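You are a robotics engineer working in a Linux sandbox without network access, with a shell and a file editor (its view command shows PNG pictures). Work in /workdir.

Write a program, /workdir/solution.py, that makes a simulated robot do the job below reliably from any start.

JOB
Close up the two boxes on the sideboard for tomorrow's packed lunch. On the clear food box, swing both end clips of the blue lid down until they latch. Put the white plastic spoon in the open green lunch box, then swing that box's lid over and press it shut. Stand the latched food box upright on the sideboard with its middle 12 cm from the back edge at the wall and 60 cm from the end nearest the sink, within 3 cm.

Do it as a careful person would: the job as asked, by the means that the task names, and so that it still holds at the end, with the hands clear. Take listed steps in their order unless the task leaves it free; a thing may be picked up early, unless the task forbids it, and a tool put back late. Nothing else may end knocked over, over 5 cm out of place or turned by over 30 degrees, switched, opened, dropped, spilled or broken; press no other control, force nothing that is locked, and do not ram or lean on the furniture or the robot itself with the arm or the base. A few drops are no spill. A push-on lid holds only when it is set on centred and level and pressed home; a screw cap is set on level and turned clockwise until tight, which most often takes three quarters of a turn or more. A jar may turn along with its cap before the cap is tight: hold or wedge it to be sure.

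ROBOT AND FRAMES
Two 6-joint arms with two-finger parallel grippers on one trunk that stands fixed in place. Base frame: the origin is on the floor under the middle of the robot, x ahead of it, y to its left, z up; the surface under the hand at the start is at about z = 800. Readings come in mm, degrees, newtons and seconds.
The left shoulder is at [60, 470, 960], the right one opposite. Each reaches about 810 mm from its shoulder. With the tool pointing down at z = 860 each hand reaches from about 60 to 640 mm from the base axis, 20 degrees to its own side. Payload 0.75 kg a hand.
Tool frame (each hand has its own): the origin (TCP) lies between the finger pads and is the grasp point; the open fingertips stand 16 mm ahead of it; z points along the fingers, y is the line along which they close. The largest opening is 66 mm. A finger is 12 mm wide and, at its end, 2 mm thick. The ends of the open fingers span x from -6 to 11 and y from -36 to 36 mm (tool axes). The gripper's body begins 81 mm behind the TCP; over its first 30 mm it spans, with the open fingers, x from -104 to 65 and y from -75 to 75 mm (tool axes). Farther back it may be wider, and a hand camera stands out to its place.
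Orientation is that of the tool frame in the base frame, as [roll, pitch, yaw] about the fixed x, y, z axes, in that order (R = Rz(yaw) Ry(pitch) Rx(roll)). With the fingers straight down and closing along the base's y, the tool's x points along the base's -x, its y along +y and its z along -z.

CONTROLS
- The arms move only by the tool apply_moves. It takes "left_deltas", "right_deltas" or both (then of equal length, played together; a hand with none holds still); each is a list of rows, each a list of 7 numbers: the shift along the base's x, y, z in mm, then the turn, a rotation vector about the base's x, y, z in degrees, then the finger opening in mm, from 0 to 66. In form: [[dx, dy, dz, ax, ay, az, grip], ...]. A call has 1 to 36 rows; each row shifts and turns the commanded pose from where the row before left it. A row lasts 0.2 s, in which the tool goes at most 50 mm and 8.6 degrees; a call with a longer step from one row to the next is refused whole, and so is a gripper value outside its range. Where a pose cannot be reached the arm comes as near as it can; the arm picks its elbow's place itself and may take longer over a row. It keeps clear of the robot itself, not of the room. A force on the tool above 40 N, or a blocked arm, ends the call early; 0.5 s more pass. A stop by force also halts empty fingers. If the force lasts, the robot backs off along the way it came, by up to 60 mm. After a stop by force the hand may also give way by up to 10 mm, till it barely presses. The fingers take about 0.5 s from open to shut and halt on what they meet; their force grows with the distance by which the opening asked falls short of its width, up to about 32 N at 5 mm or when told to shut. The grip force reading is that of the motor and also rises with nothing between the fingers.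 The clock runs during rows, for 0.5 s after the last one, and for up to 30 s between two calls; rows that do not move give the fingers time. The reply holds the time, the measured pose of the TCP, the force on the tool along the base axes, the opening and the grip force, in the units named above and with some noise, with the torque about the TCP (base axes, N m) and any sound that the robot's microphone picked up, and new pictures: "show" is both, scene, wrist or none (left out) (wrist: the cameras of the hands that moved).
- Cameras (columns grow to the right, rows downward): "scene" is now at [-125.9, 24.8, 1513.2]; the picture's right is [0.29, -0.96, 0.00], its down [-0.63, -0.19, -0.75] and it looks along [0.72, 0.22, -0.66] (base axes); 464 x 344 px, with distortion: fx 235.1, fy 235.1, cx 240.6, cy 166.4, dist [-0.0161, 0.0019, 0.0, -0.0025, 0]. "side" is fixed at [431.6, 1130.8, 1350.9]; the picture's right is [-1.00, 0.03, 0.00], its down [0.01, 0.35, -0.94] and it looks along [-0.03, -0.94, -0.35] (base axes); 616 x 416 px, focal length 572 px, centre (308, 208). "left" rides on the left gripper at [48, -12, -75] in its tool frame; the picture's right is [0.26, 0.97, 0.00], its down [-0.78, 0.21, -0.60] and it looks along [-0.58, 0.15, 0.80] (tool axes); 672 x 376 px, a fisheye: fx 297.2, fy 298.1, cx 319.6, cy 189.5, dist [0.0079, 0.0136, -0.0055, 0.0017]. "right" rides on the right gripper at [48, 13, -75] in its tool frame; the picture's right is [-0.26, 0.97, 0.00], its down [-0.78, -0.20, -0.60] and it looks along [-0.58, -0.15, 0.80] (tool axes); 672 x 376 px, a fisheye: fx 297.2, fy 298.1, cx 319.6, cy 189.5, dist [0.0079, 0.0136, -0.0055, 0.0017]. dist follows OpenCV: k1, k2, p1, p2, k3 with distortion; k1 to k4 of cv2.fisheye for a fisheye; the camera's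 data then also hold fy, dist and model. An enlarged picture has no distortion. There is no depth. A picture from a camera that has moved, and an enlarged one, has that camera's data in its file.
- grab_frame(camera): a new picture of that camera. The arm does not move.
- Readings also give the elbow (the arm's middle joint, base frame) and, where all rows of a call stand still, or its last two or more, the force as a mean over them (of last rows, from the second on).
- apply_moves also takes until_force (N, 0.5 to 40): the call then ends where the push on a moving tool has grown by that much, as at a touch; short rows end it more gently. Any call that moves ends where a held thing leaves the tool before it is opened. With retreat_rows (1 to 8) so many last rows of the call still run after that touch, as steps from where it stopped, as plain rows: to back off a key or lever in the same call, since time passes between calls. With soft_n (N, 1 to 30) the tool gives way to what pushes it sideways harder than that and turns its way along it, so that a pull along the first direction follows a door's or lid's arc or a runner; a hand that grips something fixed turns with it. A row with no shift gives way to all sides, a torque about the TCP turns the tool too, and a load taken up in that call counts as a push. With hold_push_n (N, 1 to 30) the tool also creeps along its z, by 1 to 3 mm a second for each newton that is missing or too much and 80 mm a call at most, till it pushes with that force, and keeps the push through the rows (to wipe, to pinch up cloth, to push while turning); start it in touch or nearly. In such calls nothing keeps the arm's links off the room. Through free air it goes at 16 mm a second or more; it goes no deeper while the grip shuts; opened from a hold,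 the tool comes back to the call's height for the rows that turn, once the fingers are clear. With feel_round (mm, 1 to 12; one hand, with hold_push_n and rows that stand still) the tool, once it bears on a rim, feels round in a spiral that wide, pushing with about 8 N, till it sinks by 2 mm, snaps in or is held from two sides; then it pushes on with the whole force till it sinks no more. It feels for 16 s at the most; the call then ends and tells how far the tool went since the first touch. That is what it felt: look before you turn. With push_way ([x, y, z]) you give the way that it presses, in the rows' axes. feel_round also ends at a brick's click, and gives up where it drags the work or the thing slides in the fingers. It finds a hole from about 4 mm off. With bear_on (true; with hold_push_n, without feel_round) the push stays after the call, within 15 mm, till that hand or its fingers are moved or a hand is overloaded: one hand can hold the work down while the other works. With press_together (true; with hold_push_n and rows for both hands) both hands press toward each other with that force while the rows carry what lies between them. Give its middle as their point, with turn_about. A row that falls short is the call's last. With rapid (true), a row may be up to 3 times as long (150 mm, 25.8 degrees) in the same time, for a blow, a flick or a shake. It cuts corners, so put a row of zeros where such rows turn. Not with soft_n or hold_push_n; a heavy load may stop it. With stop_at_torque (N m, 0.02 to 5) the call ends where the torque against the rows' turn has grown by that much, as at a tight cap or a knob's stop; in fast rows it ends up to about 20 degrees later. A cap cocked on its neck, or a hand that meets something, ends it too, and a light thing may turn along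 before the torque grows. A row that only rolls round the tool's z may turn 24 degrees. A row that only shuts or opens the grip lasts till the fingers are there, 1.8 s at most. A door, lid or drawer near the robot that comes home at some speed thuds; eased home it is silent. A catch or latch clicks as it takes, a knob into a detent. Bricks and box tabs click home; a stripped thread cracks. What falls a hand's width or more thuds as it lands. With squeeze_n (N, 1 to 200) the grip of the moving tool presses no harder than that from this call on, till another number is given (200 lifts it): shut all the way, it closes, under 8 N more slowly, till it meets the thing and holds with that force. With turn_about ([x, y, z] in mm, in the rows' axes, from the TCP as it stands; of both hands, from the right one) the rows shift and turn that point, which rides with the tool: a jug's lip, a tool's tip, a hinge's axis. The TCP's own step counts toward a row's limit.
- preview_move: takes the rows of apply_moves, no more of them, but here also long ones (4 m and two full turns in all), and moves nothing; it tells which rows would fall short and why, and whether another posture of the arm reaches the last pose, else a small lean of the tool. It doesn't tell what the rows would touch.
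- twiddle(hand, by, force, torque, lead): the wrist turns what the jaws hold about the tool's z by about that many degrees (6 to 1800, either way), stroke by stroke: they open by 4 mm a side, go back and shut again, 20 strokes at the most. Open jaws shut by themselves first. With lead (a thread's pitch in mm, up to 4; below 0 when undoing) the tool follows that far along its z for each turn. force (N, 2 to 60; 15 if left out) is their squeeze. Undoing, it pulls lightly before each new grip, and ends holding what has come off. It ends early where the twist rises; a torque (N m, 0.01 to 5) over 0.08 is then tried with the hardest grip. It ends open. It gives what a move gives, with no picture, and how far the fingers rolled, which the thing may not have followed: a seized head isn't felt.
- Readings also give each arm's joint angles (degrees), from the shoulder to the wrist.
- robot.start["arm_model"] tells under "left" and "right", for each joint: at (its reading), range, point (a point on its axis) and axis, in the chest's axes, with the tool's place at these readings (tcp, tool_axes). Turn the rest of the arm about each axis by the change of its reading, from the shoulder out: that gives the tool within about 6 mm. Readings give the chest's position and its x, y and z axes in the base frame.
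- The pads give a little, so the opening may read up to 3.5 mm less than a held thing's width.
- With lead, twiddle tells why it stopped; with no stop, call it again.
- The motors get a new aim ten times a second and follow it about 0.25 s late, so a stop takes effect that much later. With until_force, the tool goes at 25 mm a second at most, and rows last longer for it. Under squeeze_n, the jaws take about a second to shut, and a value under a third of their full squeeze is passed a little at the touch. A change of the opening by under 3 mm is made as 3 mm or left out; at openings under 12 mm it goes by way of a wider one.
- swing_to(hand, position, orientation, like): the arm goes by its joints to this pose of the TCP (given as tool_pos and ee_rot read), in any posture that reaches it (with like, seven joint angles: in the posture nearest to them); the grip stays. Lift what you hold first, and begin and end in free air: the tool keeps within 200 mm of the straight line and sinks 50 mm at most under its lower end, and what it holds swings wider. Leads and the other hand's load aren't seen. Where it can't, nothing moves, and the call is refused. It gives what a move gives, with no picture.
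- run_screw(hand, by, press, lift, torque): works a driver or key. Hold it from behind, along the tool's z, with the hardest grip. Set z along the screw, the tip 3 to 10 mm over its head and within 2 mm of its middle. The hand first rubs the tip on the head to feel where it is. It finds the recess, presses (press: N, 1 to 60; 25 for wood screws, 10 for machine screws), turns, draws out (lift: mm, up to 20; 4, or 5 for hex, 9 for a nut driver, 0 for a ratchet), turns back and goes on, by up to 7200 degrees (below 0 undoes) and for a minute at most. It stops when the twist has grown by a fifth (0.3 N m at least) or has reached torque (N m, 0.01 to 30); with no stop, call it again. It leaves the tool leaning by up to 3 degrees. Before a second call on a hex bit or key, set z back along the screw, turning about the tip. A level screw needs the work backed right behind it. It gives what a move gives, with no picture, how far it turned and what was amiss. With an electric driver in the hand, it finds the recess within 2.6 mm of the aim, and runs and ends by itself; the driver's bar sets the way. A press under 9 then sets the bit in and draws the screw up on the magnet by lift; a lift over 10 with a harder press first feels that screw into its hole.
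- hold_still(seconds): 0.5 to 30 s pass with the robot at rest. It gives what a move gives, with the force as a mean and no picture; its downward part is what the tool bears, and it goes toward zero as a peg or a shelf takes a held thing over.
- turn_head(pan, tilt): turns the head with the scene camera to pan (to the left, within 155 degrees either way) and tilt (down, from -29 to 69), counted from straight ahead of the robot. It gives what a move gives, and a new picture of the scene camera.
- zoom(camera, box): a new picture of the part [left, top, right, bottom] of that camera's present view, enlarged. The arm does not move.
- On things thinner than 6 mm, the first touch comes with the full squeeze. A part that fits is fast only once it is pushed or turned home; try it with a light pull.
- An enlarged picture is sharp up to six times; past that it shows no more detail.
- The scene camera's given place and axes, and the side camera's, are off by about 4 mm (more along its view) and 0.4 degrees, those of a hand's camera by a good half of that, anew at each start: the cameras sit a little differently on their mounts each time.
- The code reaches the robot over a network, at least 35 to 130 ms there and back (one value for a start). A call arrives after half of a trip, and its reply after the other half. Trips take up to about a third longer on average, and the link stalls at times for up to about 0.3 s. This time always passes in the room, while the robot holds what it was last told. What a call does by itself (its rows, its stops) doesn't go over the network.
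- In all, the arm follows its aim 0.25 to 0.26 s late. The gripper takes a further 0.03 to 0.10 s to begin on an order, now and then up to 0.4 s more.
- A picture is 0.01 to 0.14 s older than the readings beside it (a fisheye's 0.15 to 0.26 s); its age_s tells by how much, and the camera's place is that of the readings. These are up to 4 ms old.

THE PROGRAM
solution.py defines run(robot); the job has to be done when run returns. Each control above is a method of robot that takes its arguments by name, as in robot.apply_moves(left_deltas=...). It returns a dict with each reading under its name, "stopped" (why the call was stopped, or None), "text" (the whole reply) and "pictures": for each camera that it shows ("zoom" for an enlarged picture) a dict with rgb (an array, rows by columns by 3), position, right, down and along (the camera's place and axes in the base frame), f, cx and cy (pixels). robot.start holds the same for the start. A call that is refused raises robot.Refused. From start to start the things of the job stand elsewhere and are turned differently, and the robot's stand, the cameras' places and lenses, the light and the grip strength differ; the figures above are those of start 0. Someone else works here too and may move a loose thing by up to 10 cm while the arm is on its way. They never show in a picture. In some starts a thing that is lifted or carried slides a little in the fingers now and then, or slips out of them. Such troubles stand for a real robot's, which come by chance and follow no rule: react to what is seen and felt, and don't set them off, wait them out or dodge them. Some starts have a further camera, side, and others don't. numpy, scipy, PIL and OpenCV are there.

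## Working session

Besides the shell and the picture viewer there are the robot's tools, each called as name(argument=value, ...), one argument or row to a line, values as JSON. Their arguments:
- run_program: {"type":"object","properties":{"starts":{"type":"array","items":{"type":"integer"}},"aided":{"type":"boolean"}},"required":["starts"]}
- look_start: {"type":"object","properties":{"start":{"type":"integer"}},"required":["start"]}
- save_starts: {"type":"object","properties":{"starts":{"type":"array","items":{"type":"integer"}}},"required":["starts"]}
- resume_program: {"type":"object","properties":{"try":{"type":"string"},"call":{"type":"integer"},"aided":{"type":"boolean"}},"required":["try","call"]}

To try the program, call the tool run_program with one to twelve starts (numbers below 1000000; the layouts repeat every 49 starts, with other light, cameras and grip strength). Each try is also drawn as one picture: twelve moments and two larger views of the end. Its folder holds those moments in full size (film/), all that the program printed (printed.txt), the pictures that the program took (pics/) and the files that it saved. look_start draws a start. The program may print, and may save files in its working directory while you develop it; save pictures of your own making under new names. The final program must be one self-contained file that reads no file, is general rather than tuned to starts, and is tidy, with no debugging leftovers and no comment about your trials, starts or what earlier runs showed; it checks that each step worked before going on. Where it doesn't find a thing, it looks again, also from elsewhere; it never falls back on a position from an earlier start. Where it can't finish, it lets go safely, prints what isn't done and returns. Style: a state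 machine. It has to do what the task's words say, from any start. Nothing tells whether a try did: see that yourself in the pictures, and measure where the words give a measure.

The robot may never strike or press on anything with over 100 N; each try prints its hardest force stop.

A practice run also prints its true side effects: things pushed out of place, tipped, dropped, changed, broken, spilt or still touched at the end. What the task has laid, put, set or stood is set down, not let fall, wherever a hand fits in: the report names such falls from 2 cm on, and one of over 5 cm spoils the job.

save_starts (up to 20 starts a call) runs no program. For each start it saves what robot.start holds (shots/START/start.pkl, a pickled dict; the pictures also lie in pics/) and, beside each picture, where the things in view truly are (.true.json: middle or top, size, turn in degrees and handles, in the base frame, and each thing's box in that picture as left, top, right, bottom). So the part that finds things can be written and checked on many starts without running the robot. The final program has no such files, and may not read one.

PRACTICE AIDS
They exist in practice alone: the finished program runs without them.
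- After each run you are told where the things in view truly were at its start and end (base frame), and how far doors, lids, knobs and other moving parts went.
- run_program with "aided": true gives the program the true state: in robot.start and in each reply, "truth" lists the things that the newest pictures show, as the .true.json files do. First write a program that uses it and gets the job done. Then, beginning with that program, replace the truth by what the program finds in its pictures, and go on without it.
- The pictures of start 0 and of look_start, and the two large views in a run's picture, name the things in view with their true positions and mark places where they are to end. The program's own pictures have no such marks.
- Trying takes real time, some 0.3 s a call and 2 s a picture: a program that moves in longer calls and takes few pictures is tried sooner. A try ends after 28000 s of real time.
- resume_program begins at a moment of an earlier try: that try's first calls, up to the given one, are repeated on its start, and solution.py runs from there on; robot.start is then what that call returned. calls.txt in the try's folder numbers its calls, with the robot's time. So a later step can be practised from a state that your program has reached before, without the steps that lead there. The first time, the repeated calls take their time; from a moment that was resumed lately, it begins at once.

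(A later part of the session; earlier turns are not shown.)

run_program(
  starts=[197,246,199,212,198,227,231,206],
  aided=true,
)

```text
start 197: the program ran to its end; ended at 257 s after 131 calls; force stops 0; side effects: none; picture: runs/028_start197/film.png
truly, at the start (base frame, mm): left food box clip middle [550.0, -267.0, 863.0], turned to 100.0 degrees (shut 0.0, open 100.0); right food box clip middle [550.0, -72.0, 863.0], turned to 100.0 degrees (shut 0.0, open 100.0); plastic spoon middle [419.0, 143.0, 806.0], turned 118.0 degrees; lunch box middle [609.0, 147.0, 821.0], turned -102.0 degrees; lunch box lid middle [718.0, 124.0, 910.0], turned to 105.0 degrees (shut 0.0, open 105.0); food box middle [550.0, -170.0, 830.0], turned 90.0 degrees; napkin middle [550.0, -771.0, 801.0], its own corners [[397.0, -631.0, 801.0], [409.0, -912.0, 802.0], [693.0, -905.0, 801.0], [681.0, -624.0, 801.0]], 100% lying open; lid middle [550.0, -170.0, 859.0], turned 90.0 degrees
truly, at the end (base frame, mm): left food box clip middle [660.0, -230.0, 852.0], turned to 0.0 degrees (shut 0.0, open 100.0); right food box clip middle [697.0, -64.0, 852.0], turned to 0.0 degrees (shut 0.0, open 100.0); plastic spoon middle [627.0, 146.0, 810.0], turned -100.0 degrees; lunch box middle [613.0, 146.0, 822.0], turned -101.0 degrees; lunch box lid middle [610.0, 147.0, 867.0], turned to -0.0 degrees (shut 0.0, open 105.0); food box middle [679.0, -147.0, 830.0], turned 77.0 degrees; sideboard top top [588.0, -250.0, 800.0], turned -90.0 degrees; kettle switch middle [401.0, 853.0, 948.0], turned to 0.0 degrees (shut 0.0, open 14.0)
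truly, parts that move: left food box clip turns from 0 (shut) to 100 (open) degrees: 100 at the start, -0 to 100 on the way, 0 at the end; right food box clip turns from 0 (shut) to 100 (open) degrees: 100 at the start, -0 to 100 on the way, 0 at the end; lunch box lid turns from 0 (shut) to 105 (open) degrees: 105 at the start, 0 to 105 on the way, -0 at the end; kettle switch turns from 0 (shut) to 14 (open) degrees: 0 at the start, 0 to 0 on the way, 0 at the end; top sideboard drawer slides from 0 (shut) to 308 (open) mm: 0 at the start, 0 to 0 on the way, 0 at the end; left sideboard door turns from 0 (shut) to 108 (open) degrees: 0 at the start, 0 to 0 on the way, 0 at the end

start 246: the program ran to its end; ended at 263 s after 132 calls; force stops 0; side effects: none; picture: runs/028_start246/film.png
truly, at the start (base frame, mm): left food box clip middle [550.0, -267.0, 863.0], turned to 100.0 degrees (shut 0.0, open 100.0); right food box clip middle [550.0, -72.0, 863.0], turned to 100.0 degrees (shut 0.0, open 100.0); plastic spoon middle [419.0, 143.0, 806.0], turned 118.0 degrees; lunch box middle [609.0, 147.0, 821.0], turned -102.0 degrees; lunch box lid middle [718.0, 124.0, 910.0], turned to 105.0 degrees (shut 0.0, open 105.0); food box middle [550.0, -170.0, 830.0], turned 90.0 degrees; napkin middle [550.0, -771.0, 801.0], its own corners [[397.0, -631.0, 801.0], [409.0, -912.0, 802.0], [693.0, -905.0, 801.0], [681.0, -624.0, 801.0]], 100% lying open; lid middle [550.0, -170.0, 859.0], turned 90.0 degrees
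truly, at the end (base frame, mm): left food box clip middle [676.0, -235.0, 852.0], turned to 0.0 degrees (shut 0.0, open 100.0); right food box clip middle [684.0, -65.0, 852.0], turned to 0.0 degrees (shut 0.0, open 100.0); plastic spoon middle [627.0, 137.0, 810.0], turned -100.0 degrees; lunch box middle [612.0, 141.0, 821.0], turned -101.0 degrees; lunch box lid middle [609.0, 141.0, 867.0], turned to -0.0 degrees (shut 0.0, open 105.0); food box middle [680.0, -150.0, 830.0], turned 87.0 degrees; sideboard top top [588.0, -250.0, 800.0], turned -90.0 degrees; kettle switch middle [401.0, 853.0, 948.0], turned to 0.0 degrees (shut 0.0, open 14.0)
truly, parts that move: left food box clip turns from 0 (shut) to 100 (open) degrees: 100 at the start, -0 to 100 on the way, 0 at the end; right food box clip turns from 0 (shut) to 100 (open) degrees: 100 at the start, -0 to 100 on the way, 0 at the end; lunch box lid turns from 0 (shut) to 105 (open) degrees: 105 at the start, -0 to 105 on the way, -0 at the end; kettle switch turns from 0 (shut) to 14 (open) degrees: 0 at the start, 0 to 0 on the way, 0 at the end; top sideboard drawer slides from 0 (shut) to 308 (open) mm: 0 at the start, 0 to 0 on the way, 0 at the end; left sideboard door turns from 0 (shut) to 108 (open) degrees: 0 at the start, 0 to 0 on the way, 0 at the end

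start 199: the program ran to its end; ended at 237 s after 108 calls; force stops 0; side effects: none; picture: runs/028_start199/film.png
truly, at the start (base frame, mm): left food box clip middle [500.0, -217.0, 863.0], turned to 100.0 degrees (shut 0.0, open 100.0); right food box clip middle [500.0, -23.0, 863.0], turned to 100.0 degrees (shut 0.0, open 100.0); plastic spoon middle [393.0, 137.0, 806.0], turned -139.0 degrees; lunch box middle [587.0, 198.0, 821.0], turned 88.0 degrees; lunch box lid middle [475.0, 201.0, 910.0], turned to 105.0 degrees (shut 0.0, open 105.0); food box middle [500.0, -120.0, 830.0], turned 90.0 degrees; lid middle [500.0, -120.0, 859.0], turned 90.0 degrees
truly, at the end (base frame, mm): left food box clip middle [603.0, -179.0, 852.0], turned to 0.0 degrees (shut 0.0, open 100.0); right food box clip middle [650.0, -16.0, 852.0], turned to 0.0 degrees (shut 0.0, open 100.0); plastic spoon middle [591.0, 204.0, 810.0], turned 100.0 degrees; lunch box middle [588.0, 200.0, 822.0], turned 88.0 degrees; lunch box lid middle [590.0, 200.0, 867.0], turned to -0.0 degrees (shut 0.0, open 105.0); food box middle [626.0, -97.0, 830.0], turned 74.0 degrees; sideboard top top [538.0, -200.0, 800.0], turned -90.0 degrees; lid middle [648.0, -500.0, 907.0], turned -95.0 degrees; napkin middle [499.0, -721.0, 801.0], its own corners [[347.0, -581.0, 801.0], [359.0, -862.0, 802.0], [642.0, -856.0, 801.0], [631.0, -574.0, 801.0]], 100% lying open; tea tin middle [648.0, -500.0, 856.0], turned -95.0 degrees; kettle switch middle [351.0, 903.0, 948.0], turned to 0.0 degrees (shut 0.0, open 14.0); fragrant rice box middle [648.0, -360.0, 885.0], turned -90.0 degrees
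truly, parts that move: left food box clip turns from 0 (shut) to 100 (open) degrees: 100 at the start, -0 to 100 on the way, 0 at the end; right food box clip turns from 0 (shut) to 100 (open) degrees: 100 at the start, -0 to 100 on the way, 0 at the end; lunch box lid turns from 0 (shut) to 105 (open) degrees: 105 at the start, -0 to 105 on the way, -0 at the end; kettle switch turns from 0 (shut) to 14 (open) degrees: 0 at the start, 0 to 0 on the way, 0 at the end; top sideboard drawer slides from 0 (shut) to 308 (open) mm: 0 at the start, 0 to 0 on the way, 0 at the end; dial turns from 0 (shut) to 355 (open) degrees: 0 at the start, 0 to 0 on the way, 0 at the end; left sideboard door turns from 0 (shut) to 108 (open) degrees: 0 at the start, 0 to 0 on the way, 0 at the end

start 212: the program ran to its end; ended at 211 s after 109 calls; force stops 0; side effects: none; picture: runs/028_start212/film.png
truly, at the start (base frame, mm): left food box clip middle [500.0, -217.0, 863.0], turned to 100.0 degrees (shut 0.0, open 100.0); right food box clip middle [500.0, -23.0, 863.0], turned to 100.0 degrees (shut 0.0, open 100.0); plastic spoon middle [366.0, 290.0, 806.0], turned -67.0 degrees; lunch box middle [540.0, 160.0, 821.0], turned 90.0 degrees; lunch box lid middle [428.0, 160.0, 910.0], turned to 105.0 degrees (shut 0.0, open 105.0); food box middle [500.0, -120.0, 830.0], turned 90.0 degrees; napkin middle [499.0, -721.0, 801.0], its own corners [[347.0, -581.0, 801.0], [359.0, -862.0, 802.0], [642.0, -856.0, 801.0], [631.0, -574.0, 801.0]], 100% lying open; lid middle [500.0, -120.0, 859.0], turned 90.0 degrees; lid middle [648.0, -500.0, 907.0], turned -95.0 degrees; dial middle [690.0, -620.0, 848.0], turned to 0.0 degrees (shut 0.0, open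 355.0); tea tin middle [648.0, -500.0, 856.0], turned -95.0 degrees
truly, at the end (base frame, mm): left food box clip middle [632.0, -182.0, 852.0], turned to 0.0 degrees (shut 0.0, open 100.0); right food box clip middle [621.0, -12.0, 852.0], turned to 0.0 degrees (shut 0.0, open 100.0); plastic spoon middle [541.0, 183.0, 810.0], turned -76.0 degrees; lunch box middle [541.0, 180.0, 822.0], turned 94.0 degrees; lunch box lid middle [544.0, 180.0, 867.0], turned to -0.0 degrees (shut 0.0, open 105.0); food box middle [626.0, -97.0, 830.0], turned 94.0 degrees; sideboard top top [538.0, -200.0, 800.0], turned -90.0 degrees; lid middle [648.0, -500.0, 907.0], turned -95.0 degrees; napkin middle [499.0, -721.0, 801.0], its own corners [[347.0, -581.0, 801.0], [359.0, -862.0, 802.0], [642.0, -856.0, 801.0], [631.0, -574.0, 801.0]], 100% lying open; tea tin middle [648.0, -500.0, 856.0], turned -95.0 degrees; kettle switch middle [351.0, 903.0, 948.0], turned to 0.0 degrees (shut 0.0, open 14.0); fragrant rice box middle [648.0, -360.0, 885.0], turned -90.0 degrees
truly, parts that move: left food box clip turns from 0 (shut) to 100 (open) degrees: 100 at the start, -0 to 100 on the way, 0 at the end; right food box clip turns from 0 (shut) to 100 (open) degrees: 100 at the start, -0 to 100 on the way, 0 at the end; lunch box lid turns from 0 (shut) to 105 (open) degrees: 105 at the start, -0 to 105 on the way, -0 at the end; dial turns from 0 (shut) to 355 (open) degrees: 0 at the start, 0 to 0 on the way, 0 at the end; kettle switch turns from 0 (shut) to 14 (open) degrees: 0 at the start, 0 to 0 on the way, 0 at the end; top sideboard drawer slides from 0 (shut) to 308 (open) mm: 0 at the start, 0 to 0 on the way, 0 at the end; left sideboard door turns from 0 (shut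) to 108 (open) degrees: 0 at the start, 0 to 0 on the way, 0 at the end

start 198: the program ran to its end; ended at 237 s after 117 calls; force stops 0; side effects: none; picture: runs/028_start198/film.png
truly, at the start (base frame, mm): left food box clip middle [450.0, -267.0, 863.0], turned to 100.0 degrees (shut 0.0, open 100.0); right food box clip middle [450.0, -73.0, 863.0], turned to 100.0 degrees (shut 0.0, open 100.0); plastic spoon middle [321.0, 206.0, 806.0], turned -67.0 degrees; lunch box middle [522.0, 100.0, 821.0], turned -89.0 degrees; lunch box lid middle [634.0, 102.0, 910.0], turned to 105.0 degrees (shut 0.0, open 105.0); food box middle [450.0, -170.0, 830.0], turned 90.0 degrees; lid middle [450.0, -170.0, 859.0], turned 90.0 degrees; fragrant rice box middle [598.0, -410.0, 885.0], turned -90.0 degrees
truly, at the end (base frame, mm): left food box clip middle [568.0, -226.0, 852.0], turned to 0.0 degrees (shut 0.0, open 100.0); right food box clip middle [589.0, -57.0, 852.0], turned to 0.0 degrees (shut 0.0, open 100.0); plastic spoon middle [518.0, 102.0, 810.0], turned 57.0 degrees; lunch box middle [517.0, 95.0, 822.0], turned -94.0 degrees; lunch box lid middle [515.0, 95.0, 867.0], turned to -0.0 degrees (shut 0.0, open 105.0); food box middle [579.0, -142.0, 830.0], turned 83.0 degrees; sideboard top top [488.0, -250.0, 800.0], turned -90.0 degrees; lid middle [598.0, -550.0, 907.0], turned -95.0 degrees; fragrant rice box middle [598.0, -410.0, 885.0], turned -90.0 degrees; kettle switch middle [301.0, 853.0, 948.0], turned to 0.0 degrees (shut 0.0, open 14.0); tea tin middle [598.0, -550.0, 856.0], turned -95.0 degrees; cereal bowl middle [600.0, 370.0, 834.0], turned 90.0 degrees; kettle middle [398.0, 877.0, 1024.0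], turned -90.0 degrees; napkin middle [449.0, -771.0, 801.0], its own corners [[297.0, -631.0, 801.0], [309.0, -912.0, 802.0], [592.0, -906.0, 801.0], [581.0, -624.0, 801.0]], 100% lying open
truly, parts that move: left food box clip turns from 0 (shut) to 100 (open) degrees: 100 at the start, -0 to 100 on the way, 0 at the end; right food box clip turns from 0 (shut) to 100 (open) degrees: 100 at the start, -0 to 100 on the way, 0 at the end; lunch box lid turns from 0 (shut) to 105 (open) degrees: 105 at the start, -0 to 105 on the way, -0 at the end; kettle switch turns from 0 (shut) to 14 (open) degrees: 0 at the start, 0 to 0 on the way, 0 at the end; top sideboard drawer slides from 0 (shut) to 308 (open) mm: 0 at the start, 0 to 0 on the way, 0 at the end; dial turns from 0 (shut) to 355 (open) degrees: 0 at the start, 0 to 0 on the way, 0 at the end; left sideboard door turns from 0 (shut) to 108 (open) degrees: 0 at the start, 0 to 0 on the way, 0 at the end

start 227: the program ran to its end; ended at 230 s after 116 calls; force stops 0; side effects: none; picture: runs/028_start227/film.png
truly, at the start (base frame, mm): left food box clip middle [450.0, -167.0, 863.0], turned to 100.0 degrees (shut 0.0, open 100.0); right food box clip middle [450.0, 28.0, 863.0], turned to 100.0 degrees (shut 0.0, open 100.0); plastic spoon middle [320.0, 197.0, 806.0], turned -71.0 degrees; lunch box middle [511.0, 189.0, 821.0], turned -102.0 degrees; lunch box lid middle [620.0, 166.0, 910.0], turned to 105.0 degrees (shut 0.0, open 105.0); food box middle [450.0, -70.0, 830.0], turned 90.0 degrees; lid middle [450.0, -70.0, 859.0], turned 90.0 degrees; fragrant rice box middle [598.0, -310.0, 885.0], turned -90.0 degrees
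truly, at the end (base frame, mm): left food box clip middle [580.0, -120.0, 852.0], turned to 0.0 degrees (shut 0.0, open 100.0); right food box clip middle [576.0, 50.0, 852.0], turned to 0.0 degrees (shut 0.0, open 100.0); plastic spoon middle [514.0, 189.0, 810.0], turned 99.0 degrees; lunch box middle [515.0, 189.0, 822.0], turned -101.0 degrees; lunch box lid middle [512.0, 189.0, 867.0], turned to -0.0 degrees (shut 0.0, open 105.0); food box middle [578.0, -35.0, 830.0], turned 91.0 degrees; sideboard top top [488.0, -150.0, 800.0], turned -90.0 degrees; lid middle [598.0, -450.0, 907.0], turned -95.0 degrees; napkin middle [450.0, -671.0, 801.0], its own corners [[297.0, -531.0, 801.0], [309.0, -812.0, 802.0], [593.0, -805.0, 801.0], [581.0, -524.0, 801.0]], 100% lying open; tea tin middle [598.0, -450.0, 856.0], turned -95.0 degrees; cereal bowl middle [600.0, 470.0, 834.0], turned 90.0 degrees; fragrant rice box middle [598.0, -310.0, 885.0], turned -90.0 degrees; dial middle [640.0, -570.0, 848.0], turned to 0.0 degrees (shut 0.0, open 355.0)
truly, parts that move: left food box clip turns from 0 (shut) to 100 (open) degrees: 100 at the start, -0 to 100 on the way, 0 at the end; right food box clip turns from 0 (shut) to 100 (open) degrees: 100 at the start, 0 to 100 on the way, 0 at the end; lunch box lid turns from 0 (shut) to 105 (open) degrees: 105 at the start, -0 to 105 on the way, -0 at the end; dial turns from 0 (shut) to 355 (open) degrees: 0 at the start, 0 to 0 on the way, 0 at the end; top sideboard drawer slides from 0 (shut) to 308 (open) mm: 0 at the start, 0 to 0 on the way, 0 at the end; left sideboard door turns from 0 (shut) to 108 (open) degrees: 0 at the start, 0 to 0 on the way, 0 at the end

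start 231: the program ran to its end; ended at 224 s after 119 calls; force stops 0; side effects: none; picture: runs/028_start231/film.png
truly, at the start (base frame, mm): left food box clip middle [500.0, -217.0, 863.0], turned to 100.0 degrees (shut 0.0, open 100.0); right food box clip middle [500.0, -23.0, 863.0], turned to 100.0 degrees (shut 0.0, open 100.0); plastic spoon middle [420.0, 318.0, 806.0], turned -65.0 degrees; lunch box middle [575.0, 127.0, 821.0], turned -91.0 degrees; lunch box lid middle [687.0, 125.0, 910.0], turned to 105.0 degrees (shut 0.0, open 105.0); food box middle [500.0, -120.0, 830.0], turned 90.0 degrees; sideboard top top [538.0, -200.0, 800.0], turned -90.0 degrees; lid middle [500.0, -120.0, 859.0], turned 90.0 degrees
truly, at the end (base frame, mm): left food box clip middle [633.0, -185.0, 852.0], turned to 0.0 degrees (shut 0.0, open 100.0); right food box clip middle [623.0, -16.0, 852.0], turned to 0.0 degrees (shut 0.0, open 100.0); plastic spoon middle [583.0, 119.0, 810.0], turned -89.0 degrees; lunch box middle [572.0, 118.0, 822.0], turned -89.0 degrees; lunch box lid middle [569.0, 118.0, 867.0], turned to -0.0 degrees (shut 0.0, open 105.0); food box middle [628.0, -100.0, 830.0], turned 94.0 degrees; sideboard top top [538.0, -200.0, 800.0], turned -90.0 degrees; lid middle [648.0, -500.0, 907.0], turned -95.0 degrees; napkin middle [499.0, -721.0, 801.0], its own corners [[347.0, -581.0, 801.0], [359.0, -862.0, 802.0], [642.0, -856.0, 801.0], [631.0, -574.0, 801.0]], 100% lying open; tea tin middle [648.0, -500.0, 856.0], turned -95.0 degrees; kettle switch middle [351.0, 903.0, 948.0], turned to 0.0 degrees (shut 0.0, open 14.0); fragrant rice box middle [648.0, -360.0, 885.0], turned -90.0 degrees
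truly, parts that move: left food box clip turns from 0 (shut) to 100 (open) degrees: 100 at the start, -0 to 100 on the way, 0 at the end; right food box clip turns from 0 (shut) to 100 (open) degrees: 100 at the start, -0 to 100 on the way, 0 at the end; lunch box lid turns from 0 (shut) to 105 (open) degrees: 105 at the start, -0 to 105 on the way, -0 at the end; kettle switch turns from 0 (shut) to 14 (open) degrees: 0 at the start, 0 to 0 on the way, 0 at the end; top sideboard drawer slides from 0 (shut) to 308 (open) mm: 0 at the start, 0 to 0 on the way, 0 at the end; dial turns from 0 (shut) to 355 (open) degrees: 0 at the start, 0 to 0 on the way, 0 at the end; middle sideboard drawer slides from 0 (shut) to 308 (open) mm: 0 at the start, 0 to 0 on the way, 0 at the end; left sideboard door turns from 0 (shut) to 108 (open) degrees: 0 at the start, 0 to 0 on the way, 0 at the end

start 206: the program ran to its end; ended at 219 s after 99 calls; force stops 0; side effects: none; picture: runs/028_start206/film.png
truly, at the start (base frame, mm): left food box clip middle [450.0, -267.0, 863.0], turned to 100.0 degrees (shut 0.0, open 100.0); right food box clip middle [450.0, -73.0, 863.0], turned to 100.0 degrees (shut 0.0, open 100.0); plastic spoon middle [434.0, 212.0, 806.0], turned 18.0 degrees; lunch box middle [566.0, 37.0, 821.0], turned 5.0 degrees; lunch box lid middle [557.0, 148.0, 910.0], turned to 105.0 degrees (shut 0.0, open 105.0); food box middle [450.0, -170.0, 830.0], turned 90.0 degrees; lid middle [450.0, -170.0, 859.0], turned 90.0 degrees
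truly, at the end (base frame, mm): left food box clip middle [557.0, -229.0, 852.0], turned to 0.0 degrees (shut 0.0, open 100.0); right food box clip middle [596.0, -63.0, 852.0], turned to 0.0 degrees (shut 0.0, open 100.0); plastic spoon middle [564.0, 25.0, 810.0], turned -7.0 degrees; lunch box middle [570.0, 38.0, 822.0], turned 3.0 degrees; lunch box lid middle [570.0, 35.0, 867.0], turned to -0.0 degrees (shut 0.0, open 105.0); food box middle [577.0, -146.0, 830.0], turned 77.0 degrees; sideboard top top [488.0, -250.0, 800.0], turned -90.0 degrees; lid middle [598.0, -550.0, 907.0], turned -95.0 degrees; fragrant rice box middle [598.0, -410.0, 885.0], turned -90.0 degrees; kettle switch middle [301.0, 853.0, 948.0], turned to 0.0 degrees (shut 0.0, open 14.0); tea tin middle [598.0, -550.0, 856.0], turned -95.0 degrees; cereal bowl middle [600.0, 370.0, 834.0], turned 90.0 degrees; kettle middle [398.0, 877.0, 1024.0], turned -90.0 degrees; napkin middle [449.0, -771.0, 801.0], its own corners [[297.0, -631.0, 801.0], [309.0, -912.0, 802.0], [592.0, -906.0, 801.0], [581.0, -624.0, 801.0]], 100% lying open
truly, parts that move: left food box clip turns from 0 (shut) to 100 (open) degrees: 100 at the start, 0 to 100 on the way, 0 at the end; right food box clip turns from 0 (shut) to 100 (open) degrees: 100 at the start, -0 to 100 on the way, 0 at the end; lunch box lid turns from 0 (shut) to 105 (open) degrees: 105 at the start, -0 to 105 on the way, -0 at the end; kettle switch turns from 0 (shut) to 14 (open) degrees: 0 at the start, 0 to 0 on the way, 0 at the end; top sideboard drawer slides from 0 (shut) to 308 (open) mm: 0 at the start, 0 to 0 on the way, 0 at the end; dial turns from 0 (shut) to 355 (open) degrees: 0 at the start, 0 to 0 on the way, 0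 at the end; kettle lid turns from 0 (shut) to 82 (open) degrees: -0 at the start, -0 to -0 on the way, -0 at the end; left sideboard door turns from 0 (shut) to 108 (open) degrees: 0 at the start, 0 to 0 on the way, 0 at the end
```

```bash
cd /workdir && python3 brief.py 028 | grep -v "^   "
```

```text
028_start197 S LATCH [make room food box [-40. 40. 0.]] LATCH [make room food box [0. 0. 0.]] <#35 click> <#36 click> LATCH TAKE LAY SWING [make room lunch box [-160. 40. 0.]] SWING [make room lunch box [0. 0. 0.]] SWING PRESS <#98p12 click> PRESS return_lunch_box [off home [162.4 -37.4 0. ] -7] return_lunch_box [off home [-4.2 0.5 0. ] 0] STAND [off [171.9 -34.5 0. ]] STAND [off [0.8 0.2 0. ]] [The job is done.]
028_start198 S LATCH [make room food box [0. 0. 0.]] <#23 click> <#24 click> LATCH TAKE LAY SWING [make room lunch box [-100. 0. 0.]] SWING [make room lunch box [0. 0. 0.]] SWING PRESS <#84p12 click> PRESS return_lunch_box [off home [90.5 -2. 0. ] 6] return_lunch_box [off home [4.2 4.8 0. ] 5] STAND [off [131.9 5.7 0. ]] STAND [off [ 0.2 -6.5 0. ]] [The job is done.]
028_start199 S LATCH [make room food box [-40. -40. 0.]] LATCH [make room food box [0. 0. 0.]] <#37 click> <#40 click> LATCH TAKE LAY SWING [make room lunch box [0. 0. 0.]] SWING PRESS <#90p12 click> PRESS return_lunch_box [off home [ 0.3 -0.4 0. ] -1] STAND [off [175.1 16.3 0. ]] STAND [off [ 1.4 -5.4 0. ]] [The job is done.]
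028_start206 S LATCH [make room food box [0. 0. 0.]] <#22 click> <#24 click> LATCH TAKE LAY SWING [make room lunch box [0. 0. 0.]] SWING PRESS <#80p12 click> PRESS return_lunch_box [off home [7.3 7.9 0. ] 2] STAND [off [135.2 -7.7 0. ]] STAND [off [ 1.6 -5.6 0. ]] [The job is done.]
028_start212 S LATCH [make room food box [40. 40. 0.]] LATCH [make room food box [0. 0. 0.]] <#39 click> <#40 click> LATCH TAKE LAY SWING [make room lunch box [0. 0. 0.]] SWING PRESS <#91p12 click> PRESS return_lunch_box [off home [-0.6 1. 0. ] 0] STAND [off [ 99.2 -28.3 0. ]] STAND [off [ 1.5 -8.2 0. ]] [The job is done.]
028_start227 S LATCH [make room food box [0. 0. 0.]] <#22 click, click> LATCH TAKE LAY SWING [make room lunch box [-120. 0. 0.]] SWING [make room lunch box [0. 0. 0.]] SWING PRESS <#84p12 click> PRESS return_lunch_box [off home [103.8 8.6 0. ] -10] return_lunch_box [off home [-2.9 1.9 0. ] 0] STAND [off [142.2 28.3 0. ]] STAND [off [ 1.3 -6.5 0. ]] [The job is done.]
028_start231 S LATCH [make room food box [0. 0. 0.]] <#22 click> <#25 click> LATCH TAKE LAY SWING [make room lunch box [-120. 0. 0.]] SWING [make room lunch box [0. 0. 0.]] SWING PRESS <#88p20 click> PRESS return_lunch_box [off home [112.9 2.4 0. ] 0] return_lunch_box [off home [2.5 8.1 0. ] -2] STAND [off [140.9 20.8 0. ]] STAND [off [ 1. -3.9 0. ]] [The job is done.]
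028_start246 S LATCH [make room food box [-40. 40. 0.]] LATCH [make room food box [0. 0. 0.]] <#36 click> <#37 click> LATCH TAKE LAY SWING [make room lunch box [-160. 40. 0.]] SWING [make room lunch box [0. 0. 0.]] SWING PRESS <#99p20 click> PRESS return_lunch_box [off home [156.8 -31.3 0. ] -11] return_lunch_box [off home [-3.3 6.4 0. ] 0] STAND [off [176.6 -14.5 0. ]] STAND [off [-0.6 1.3 0. ]] [The job is done.]
```

```bash
cd /workdir && cat src/c_cam.py src/d_see.py src/rec.py
```

```text
# ---------------------------------------------------------------- pictures

def colour_cast(rgb):
    """The commonest nearly grey colour of a picture, which is that of walls, floor and grippers."""
    pixels = cv2.blur(rgb.astype(np.float32), (5, 5))[::4, ::4].reshape(-1, 3)
    pixels = pixels[(pixels.min(1) > 15) & (pixels.max(1) < 245)]
    tints, cast = np.log(pixels / pixels[:, 1:2]), np.array([-0.05, 0, 0])
    for within in (0.2, 0.15, 0.1, 0.08):
        cast = np.median(np.vstack([cast, tints[np.abs(tints - cast).max(1) < within]]), 0)
    return np.exp(cast)


class Camera:
    """A picture, freed of its colour cast, with its camera model."""

    def __init__(self, picture, cast=None):
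        self.cast = colour_cast(picture["rgb"]) if cast is None else cast
        self.rgb = np.minimum(picture["rgb"] / self.cast, 255).astype(np.uint8)
        self.position = np.array(picture["position"], float)
        u, _, v = np.linalg.svd(np.array([picture["right"], picture["down"], picture["along"]], float))
        self.axes = u @ v
        self.focal = np.array([picture["f"], picture.get("fy", picture["f"])], float)
        self.centre = np.array([picture["cx"], picture["cy"]], float)
        self.dist = np.array(picture.get("dist", [0.0] * 5), float)
        self.fisheye = picture.get("model") == "fisheye"

    def corrected(self, about, error):
        """This picture as taken by a hand that stands off its reading by a shift and a turn."""
        camera, R = copy(self), from_vector(error[3:])
        camera.position, camera.axes = about + error[:3] + R @ (self.position - about), self.axes @ R.T
        return camera

    def project(self, points):
        x, y, z = np.moveaxis((points - self.position) @ self.axes.T, -1, 0)
        if self.fisheye:
            r = np.maximum(np.hypot(x, y), 1e-9)
            angle = np.arctan2(r, z)
            gain = angle * np.polyval([*self.dist[3::-1], 1], np.minimum(angle, 1.4) ** 2) / r
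            u, v = x * gain, y * gain
        else:
            k1, k2, p1, p2, k3 = self.dist
            a, b = np.clip(x / np.maximum(z, 1), -3, 3), np.clip(y / np.maximum(z, 1), -3, 3)
            r2 = np.minimum(a * a + b * b, 2.5)
            gain = 1 + r2 * (k1 + r2 * (k2 + r2 * k3))
            u = a * gain + 2 * p1 * a * b + p2 * (r2 + 2 * a * a)
            v = b * gain + 2 * p2 * a * b + p1 * (r2 + 2 * b * b)
        return np.stack([u, v], -1) * self.focal + self.centre

    def on_plane(self, pixels, height):
        """Where the rays through some pixels meet a level plane."""
        flat = ((np.asarray(pixels, float) - self.centre) / self.focal).reshape(-1, 1, 2)
        undistort = cv2.fisheye.undistortPoints if self.fisheye else cv2.undistortPoints
        rays = xyz(*undistort(flat, np.eye(3), self.dist).reshape(-1, 2).T, 1) @ self.axes
        return self.position + rays * ((height - self.position[2]) / np.minimum(rays[:, 2:], -1e-3))

    def sample(self, image, points):
        pixels = self.project(points)
        return map_coordinates(image, [pixels[..., 1] - 0.5, pixels[..., 0] - 0.5], order=1)


HAND_SPREAD = np.array([8.0, 8, 8, 3, 3, 3])       # how far a hand tends to stand off its reading, as shift and turn


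def smooth(rgb):
    return cv2.GaussianBlur(rgb.astype(np.float32), (0, 0), 0.8)


def grown(mask, pixels):
    return cv2.dilate(mask.astype(np.uint8), np.ones((2 * pixels + 1,) * 2, np.uint8)) > 0


def colour_mask(rgb, channel):
    image = smooth(rgb)
    return (image[..., channel] - np.delete(image, channel, 2).max(2)) / (image[..., channel] + 25) > 0.11


def white_mask(rgb):
    """What is much whiter than its surroundings and than the wood, and not broad."""
    image, reach = smooth(rgb), rgb.shape[1] // 8
    white, red = image.min(2), image[..., 0]
    wood = np.median(np.r_[0, white[(0.88 * red > image[..., 2] + 3) & (red > image[..., 1])]])
    padded = np.pad(np.maximum(white, wood), reach, constant_values=wood).astype(np.uint8)
    ground = cv2.medianBlur(padded, 2 * reach + 1)[reach:-reach, reach:-reach].astype(np.float32)
    peak = cv2.dilate(white, np.ones((7, 7), np.uint8))
    return (white > 1.35 * ground + 10) & (white > 0.5 * (ground + peak))


def patches(mask, least):
    count, labels, stats, _ = cv2.connectedComponentsWithStats(mask.astype(np.uint8))
    return [labels == k for k in range(1, count) if stats[k, cv2.CC_STAT_AREA] >= least]


def outline(parts, eye):
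    """The edge of a union of convex parts seen from an eye, as weights on their stacked corners."""
    corners = np.vstack(parts)
    ahead = unit(corners.mean(0) - eye)
    side = unit(np.cross(ahead, [0.3, 0.2, 1]))
    seen = (corners - eye) @ np.array([side, np.cross(ahead, side), ahead]).T
    flat = (1000 * seen[:, :2] / np.maximum(seen[:, 2:], 1)).astype(np.float32)
    firsts = np.cumsum([0] + [len(part) for part in parts])
    hulls = [a + cv2.convexHull(flat[a:b], returnPoints=False).ravel() for a, b in zip(firsts, firsts[1:])]
    single, loops, bare = np.eye(len(corners)), [], []
    for hull in hulls:
        loops.append(np.vstack([np.linspace(single[i], single[j], int(np.linalg.norm(corners[i] - corners[j]) / 4) + 1,
                                            endpoint=False) for i, j in zip(hull, np.roll(hull, -1))]))
        at = loops[-1] @ corners - eye
        at = 1000 * at @ np.array([side, np.cross(ahead, side)]).T / np.maximum(at @ ahead, 1)[:, None]
        free = np.ones(len(at), bool)
        for other in hulls:
            if other is not hull and len(other) > 2:
                edges = unit(flat[np.roll(other, -1)] - flat[other] + 1e-6)
                offsets = at[:, None] - flat[other]
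                free &= (edges[:, 0] * offsets[..., 1] - edges[:, 1] * offsets[..., 0]).min(1) < 0.3
        bare.append(loops[-1][free])
    return np.vstack(bare)


def silhouette(parts, camera):
    image = np.zeros(camera.rgb.shape[:2], np.uint8)
    for part in parts:
        if camera.fisheye:
            part = np.linspace(part[:, None], part[None], 5).reshape(-1, 3)
        part = part[(part - camera.position) @ camera.axes[2] > 4]
        if len(part) > 2:
            hull = cv2.convexHull(np.round(8 * (camera.project(part) - 0.5)).astype(np.int32))
            cv2.fillConvexPoly(image, hull, 1, shift=3)
    return image > 0


class Sight:
    """A thing's colour mask in one picture, less what stands in front of it, for fitting an outline."""

    def __init__(self, camera, mask, blockers=()):
        self.camera = camera
        self.hidden = grown(silhouette(blockers, camera), 9)
        self.hidden[:3] = self.hidden[-3:] = self.hidden[:, :3] = self.hidden[:, -3:] = True
        if camera.fisheye:
            rows, columns = np.indices(mask.shape)
            self.hidden |= np.hypot(columns - camera.centre[0], rows - camera.centre[1]) > 1.06 * camera.focal[0]
        self.mask = binary_fill_holes(mask)
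        edge = self.mask & grown(~self.mask, 1) & ~self.hidden
        depth = cv2.distanceTransform((~edge).astype(np.uint8), cv2.DIST_L2, 5).astype(float)
        self.distance = np.clip(np.where(self.mask, -depth, depth) - 0.5, -200, 200)

    def visible(self, points):
        return self.camera.sample((~self.hidden).astype(np.float32), points) > 0.99

    def match(self, parts):
        """Overlap of a model with the mask, from 0 to 1, and the share of the model that is in view."""
        model = silhouette(parts, self.camera)
        shown = model & ~self.hidden
        near = grown(model, int(0.12 * np.sqrt(model.sum())) + 2) & self.mask & ~self.hidden
        edge = outline(parts, self.camera.position) @ np.vstack(parts)
        return (shown & near).sum() / max((shown | near).sum(), 1), self.visible(edge).mean()

    def fit(self, model, start, spread, offset=0.0):
        """The values near start, within about their spread, for which model(values) best fits the mask."""
        values = start + offset * spread
        for scale in (20, 10, 5, 2.5, 1.5, 1.5):
            parts = model(values)
            weights = outline(parts, self.camera.position)
            weights = weights[self.visible(weights @ np.vstack(parts))]

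            def misfit(trial):
                pixels = self.camera.project(weights @ np.vstack(model(trial))) - 0.5
                off = map_coordinates(self.distance, pixels.T[::-1], order=1, mode="nearest")
                return np.r_[np.sign(off) * scale * np.sqrt(np.log1p((off / scale) ** 2)), 5 * (trial - start) / spread]

            steps = np.diag(np.minimum(spread, 10) / 50)
            values = least_squares(misfit, values, max_nfev=10, xtol=1e-4, ftol=1e-3, jac=lambda at: np.array(
                [(misfit(at + d) - misfit(at - d)) / (2 * d.max()) for d in steps]).T).x
        return values

    def best_fit(self, model, start, spread):
        """A fit and its overlap; while that is poor, the search sets out anew from beside the start."""
        best = (start, -1.0)
        for offset in [0.0, *np.random.default_rng(0).normal(0, 0.7, (6, len(start)))]:
            if best[1] < 0.91:
                values = self.fit(model, start, spread, offset)
                overlap = self.match(model(values))[0]
                best = (values, overlap) if overlap > best[1] + 0.02 else best
        return best


class Eye:
    """A hand's camera in its tool frame, for telling beforehand what it would see."""

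    def __init__(self, camera, arm):
        self.camera = copy(camera)
        self.camera.position, self.camera.axes = (camera.position - arm.p) @ arm.R, camera.axes @ arm.R
        self.sights = {}

    def doubt(self, thing, pose, gap):
        """By about how many mm the TCP's place stays uncertain after a look at a thing from a pose."""
        if gap not in self.sights:
            self.sights[gap] = Sight(self.camera, np.zeros(self.camera.rgb.shape[:2], bool), hand_parts(gap)[:4])
        parts = [(part - pose[0]) @ pose[1] for part in thing.parts()]
        edge = outline(parts, self.camera.position) @ np.vstack(parts)
        along = np.roll(edge, -1, 0) - edge
        across = unit(np.cross(edge - self.camera.position, along) + 1e-9)
        used = self.sights[gap].visible(edge) & (np.linalg.norm(along, axis=1) < 5)
        rows = np.c_[across, np.radians(np.cross(edge, across))][used]
        return np.sqrt(np.trace(np.linalg.inv(rows.T @ rows / 10 + np.diag(HAND_SPREAD ** -2))[:3, :3]))


def fitted(thing, sight, free=None):
    """A thing as it best fits a sight; with free, only so many of its state's first values may change."""
    kind, start = type(thing), thing.state[:free]
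    kept, spread = thing.state[len(start):], np.array([150.0, 150, 100, 50, 50])[:len(start)]
    state = np.r_[sight.fit(lambda values: kind(np.r_[values, kept]).parts(), start, spread), kept]
    return kind(np.r_[state[:3], np.clip(state[3:], *kind.limits)])


def search(kind, camera, blockers=(), yaw=None):
    """Poses in which a thing may lie in a picture, the likeliest first; given a yaw, only those near it."""
    mask, found = kind.mask(camera.rgb), []
    sight = Sight(camera, mask, blockers)
    height = TOP + np.vstack(kind([0, 0, *kind.guesses[-1]]).shape())[:, 2].mean()
    for patch in patches(mask & ~sight.hidden, 25):
        spots = camera.on_plane(np.argwhere(patch)[:, ::-1] + 0.5, height)
        middle, trials = spots.mean(0), []
        if not (150 < middle[0] < 950 and abs(middle[1]) < 750 and 60 < np.ptp(spots, axis=0).max() < 600):
            continue
        for guess in kind.guesses:
            if yaw is not None and abs(wrap(guess[0] - yaw)) > 60:
                continue
            thing = kind([*middle[:2], *guess])
            for _ in range(2):
                pixels = np.argwhere(silhouette(thing.parts(), camera) & ~sight.hidden)[:, ::-1] + 0.5
                if len(pixels):
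                    thing = kind([*(thing.origin + middle - camera.on_plane(pixels, height).mean(0))[:2], *guess])
            model = silhouette(thing.parts(), camera) & ~sight.hidden
            trials.append(((model & patch).sum() / (model | patch).sum(), thing))
        trials.sort(key=lambda trial: -trial[0])
        found += [fitted(thing, sight) for overlap, thing in trials[:4] if overlap > 0.35]
    return sorted(found, key=lambda thing: -sight.match(thing.parts())[0])


import pickle, sys, traceback
class Recorder:
    def __init__(s, robot):
        s.robot=robot; s.start=robot.start; s.Refused=robot.Refused; s.log=[(('start',{}),dict(robot.start))]; s.T={}; s.n=0; s.take(robot.start); s.verbose=True
    def take(s,r):
        for t in r.get('truth',[]) or []:
            if t['name']=='lid' and t['size'][0]<100: continue
            s.T[t['name']]=t
    def state(s):
        T=s.T; o=''
        for n,k in(('food box','F'),('lunch box','L'),('plastic spoon','S')):
            if n in T: o+=' %s%s y%d t%s'%(k,[int(x) for x in T[n]['centre']],T[n]['yaw'],T[n]['tilt'])
        for n,k in(('left food box clip','c'),('right food box clip','c'),('lunch box lid','LL')):
            if n in T: o+=' %s%s'%(k,T[n]['now'])
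        return o.replace(', ',',')
    def __getattr__(s,name):
        f=getattr(s.robot,name)
        def g(**kw):
            s.n+=1; r=f(**kw); s.take(r); s.log.append(((name,kw),dict(r)))
            if name in('apply_moves','hold_still'):
                o='#%d t%.0f'%(s.n,r['t'])
                for h in('left','right'):
                    if h+'_deltas' in kw: o+=' %s%d %s F%s g%.0f'%(h[0],len(kw[h+'_deltas']),[round(x) for x in r[h+'_tool_pos']],[round(x) for x in r[h+'_force']],r[h+'_finger_gap'])
                print(o.replace(', ',','),*[f'{k}={v}' for k,v in kw.items() if 'deltas' not in k],'|'+s.state())
                for line in r['text'].split('\n'):
                    if line.strip() and not line.startswith(('left_','right_','t:','chest','head','left joints','right joints','stops so far')): print('   !',line[:200])
            else: print('#%d'%s.n,name,kw)
            return r
        return g
def recorded(main):
    def run(robot):
        out=sys.stdout; sys.stdout=open('out.txt','w',buffering=1); R=Recorder(robot)
        np.set_printoptions(suppress=True,precision=1,linewidth=200)
        A=[]; old=Job.align
        def align(self,arm,thing,*a,**k):
            rec=dict(start=arm.error.copy(),thing=(type(thing).__name__,thing.state),hand=arm.name,p=arm.p,R=arm.R,held=[self.load.points@arm.R.T+arm.p] if self.load else [])
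            n=R.n+1
            try: return old(self,arm,thing,*a,**k)
            finally:
                if n<len(R.log):
                    pic=R.log[n][1]['pictures'][arm.name]; rec.update(n=n,pic=pic,error=arm.error.copy(),blockers=self.blockers(Camera(pic)),q=arm.q); A.append(rec)
        Job.align=align
        try: main(R)
        except Exception: traceback.print_exc(file=sys.stdout); print(traceback.format_exc()[-600:],file=out)
        finally:
            pickle.dump(R.log,open('log.pkl','wb')); pickle.dump(A,open('aligns.pkl','wb')); sys.stdout=out
    return run
```

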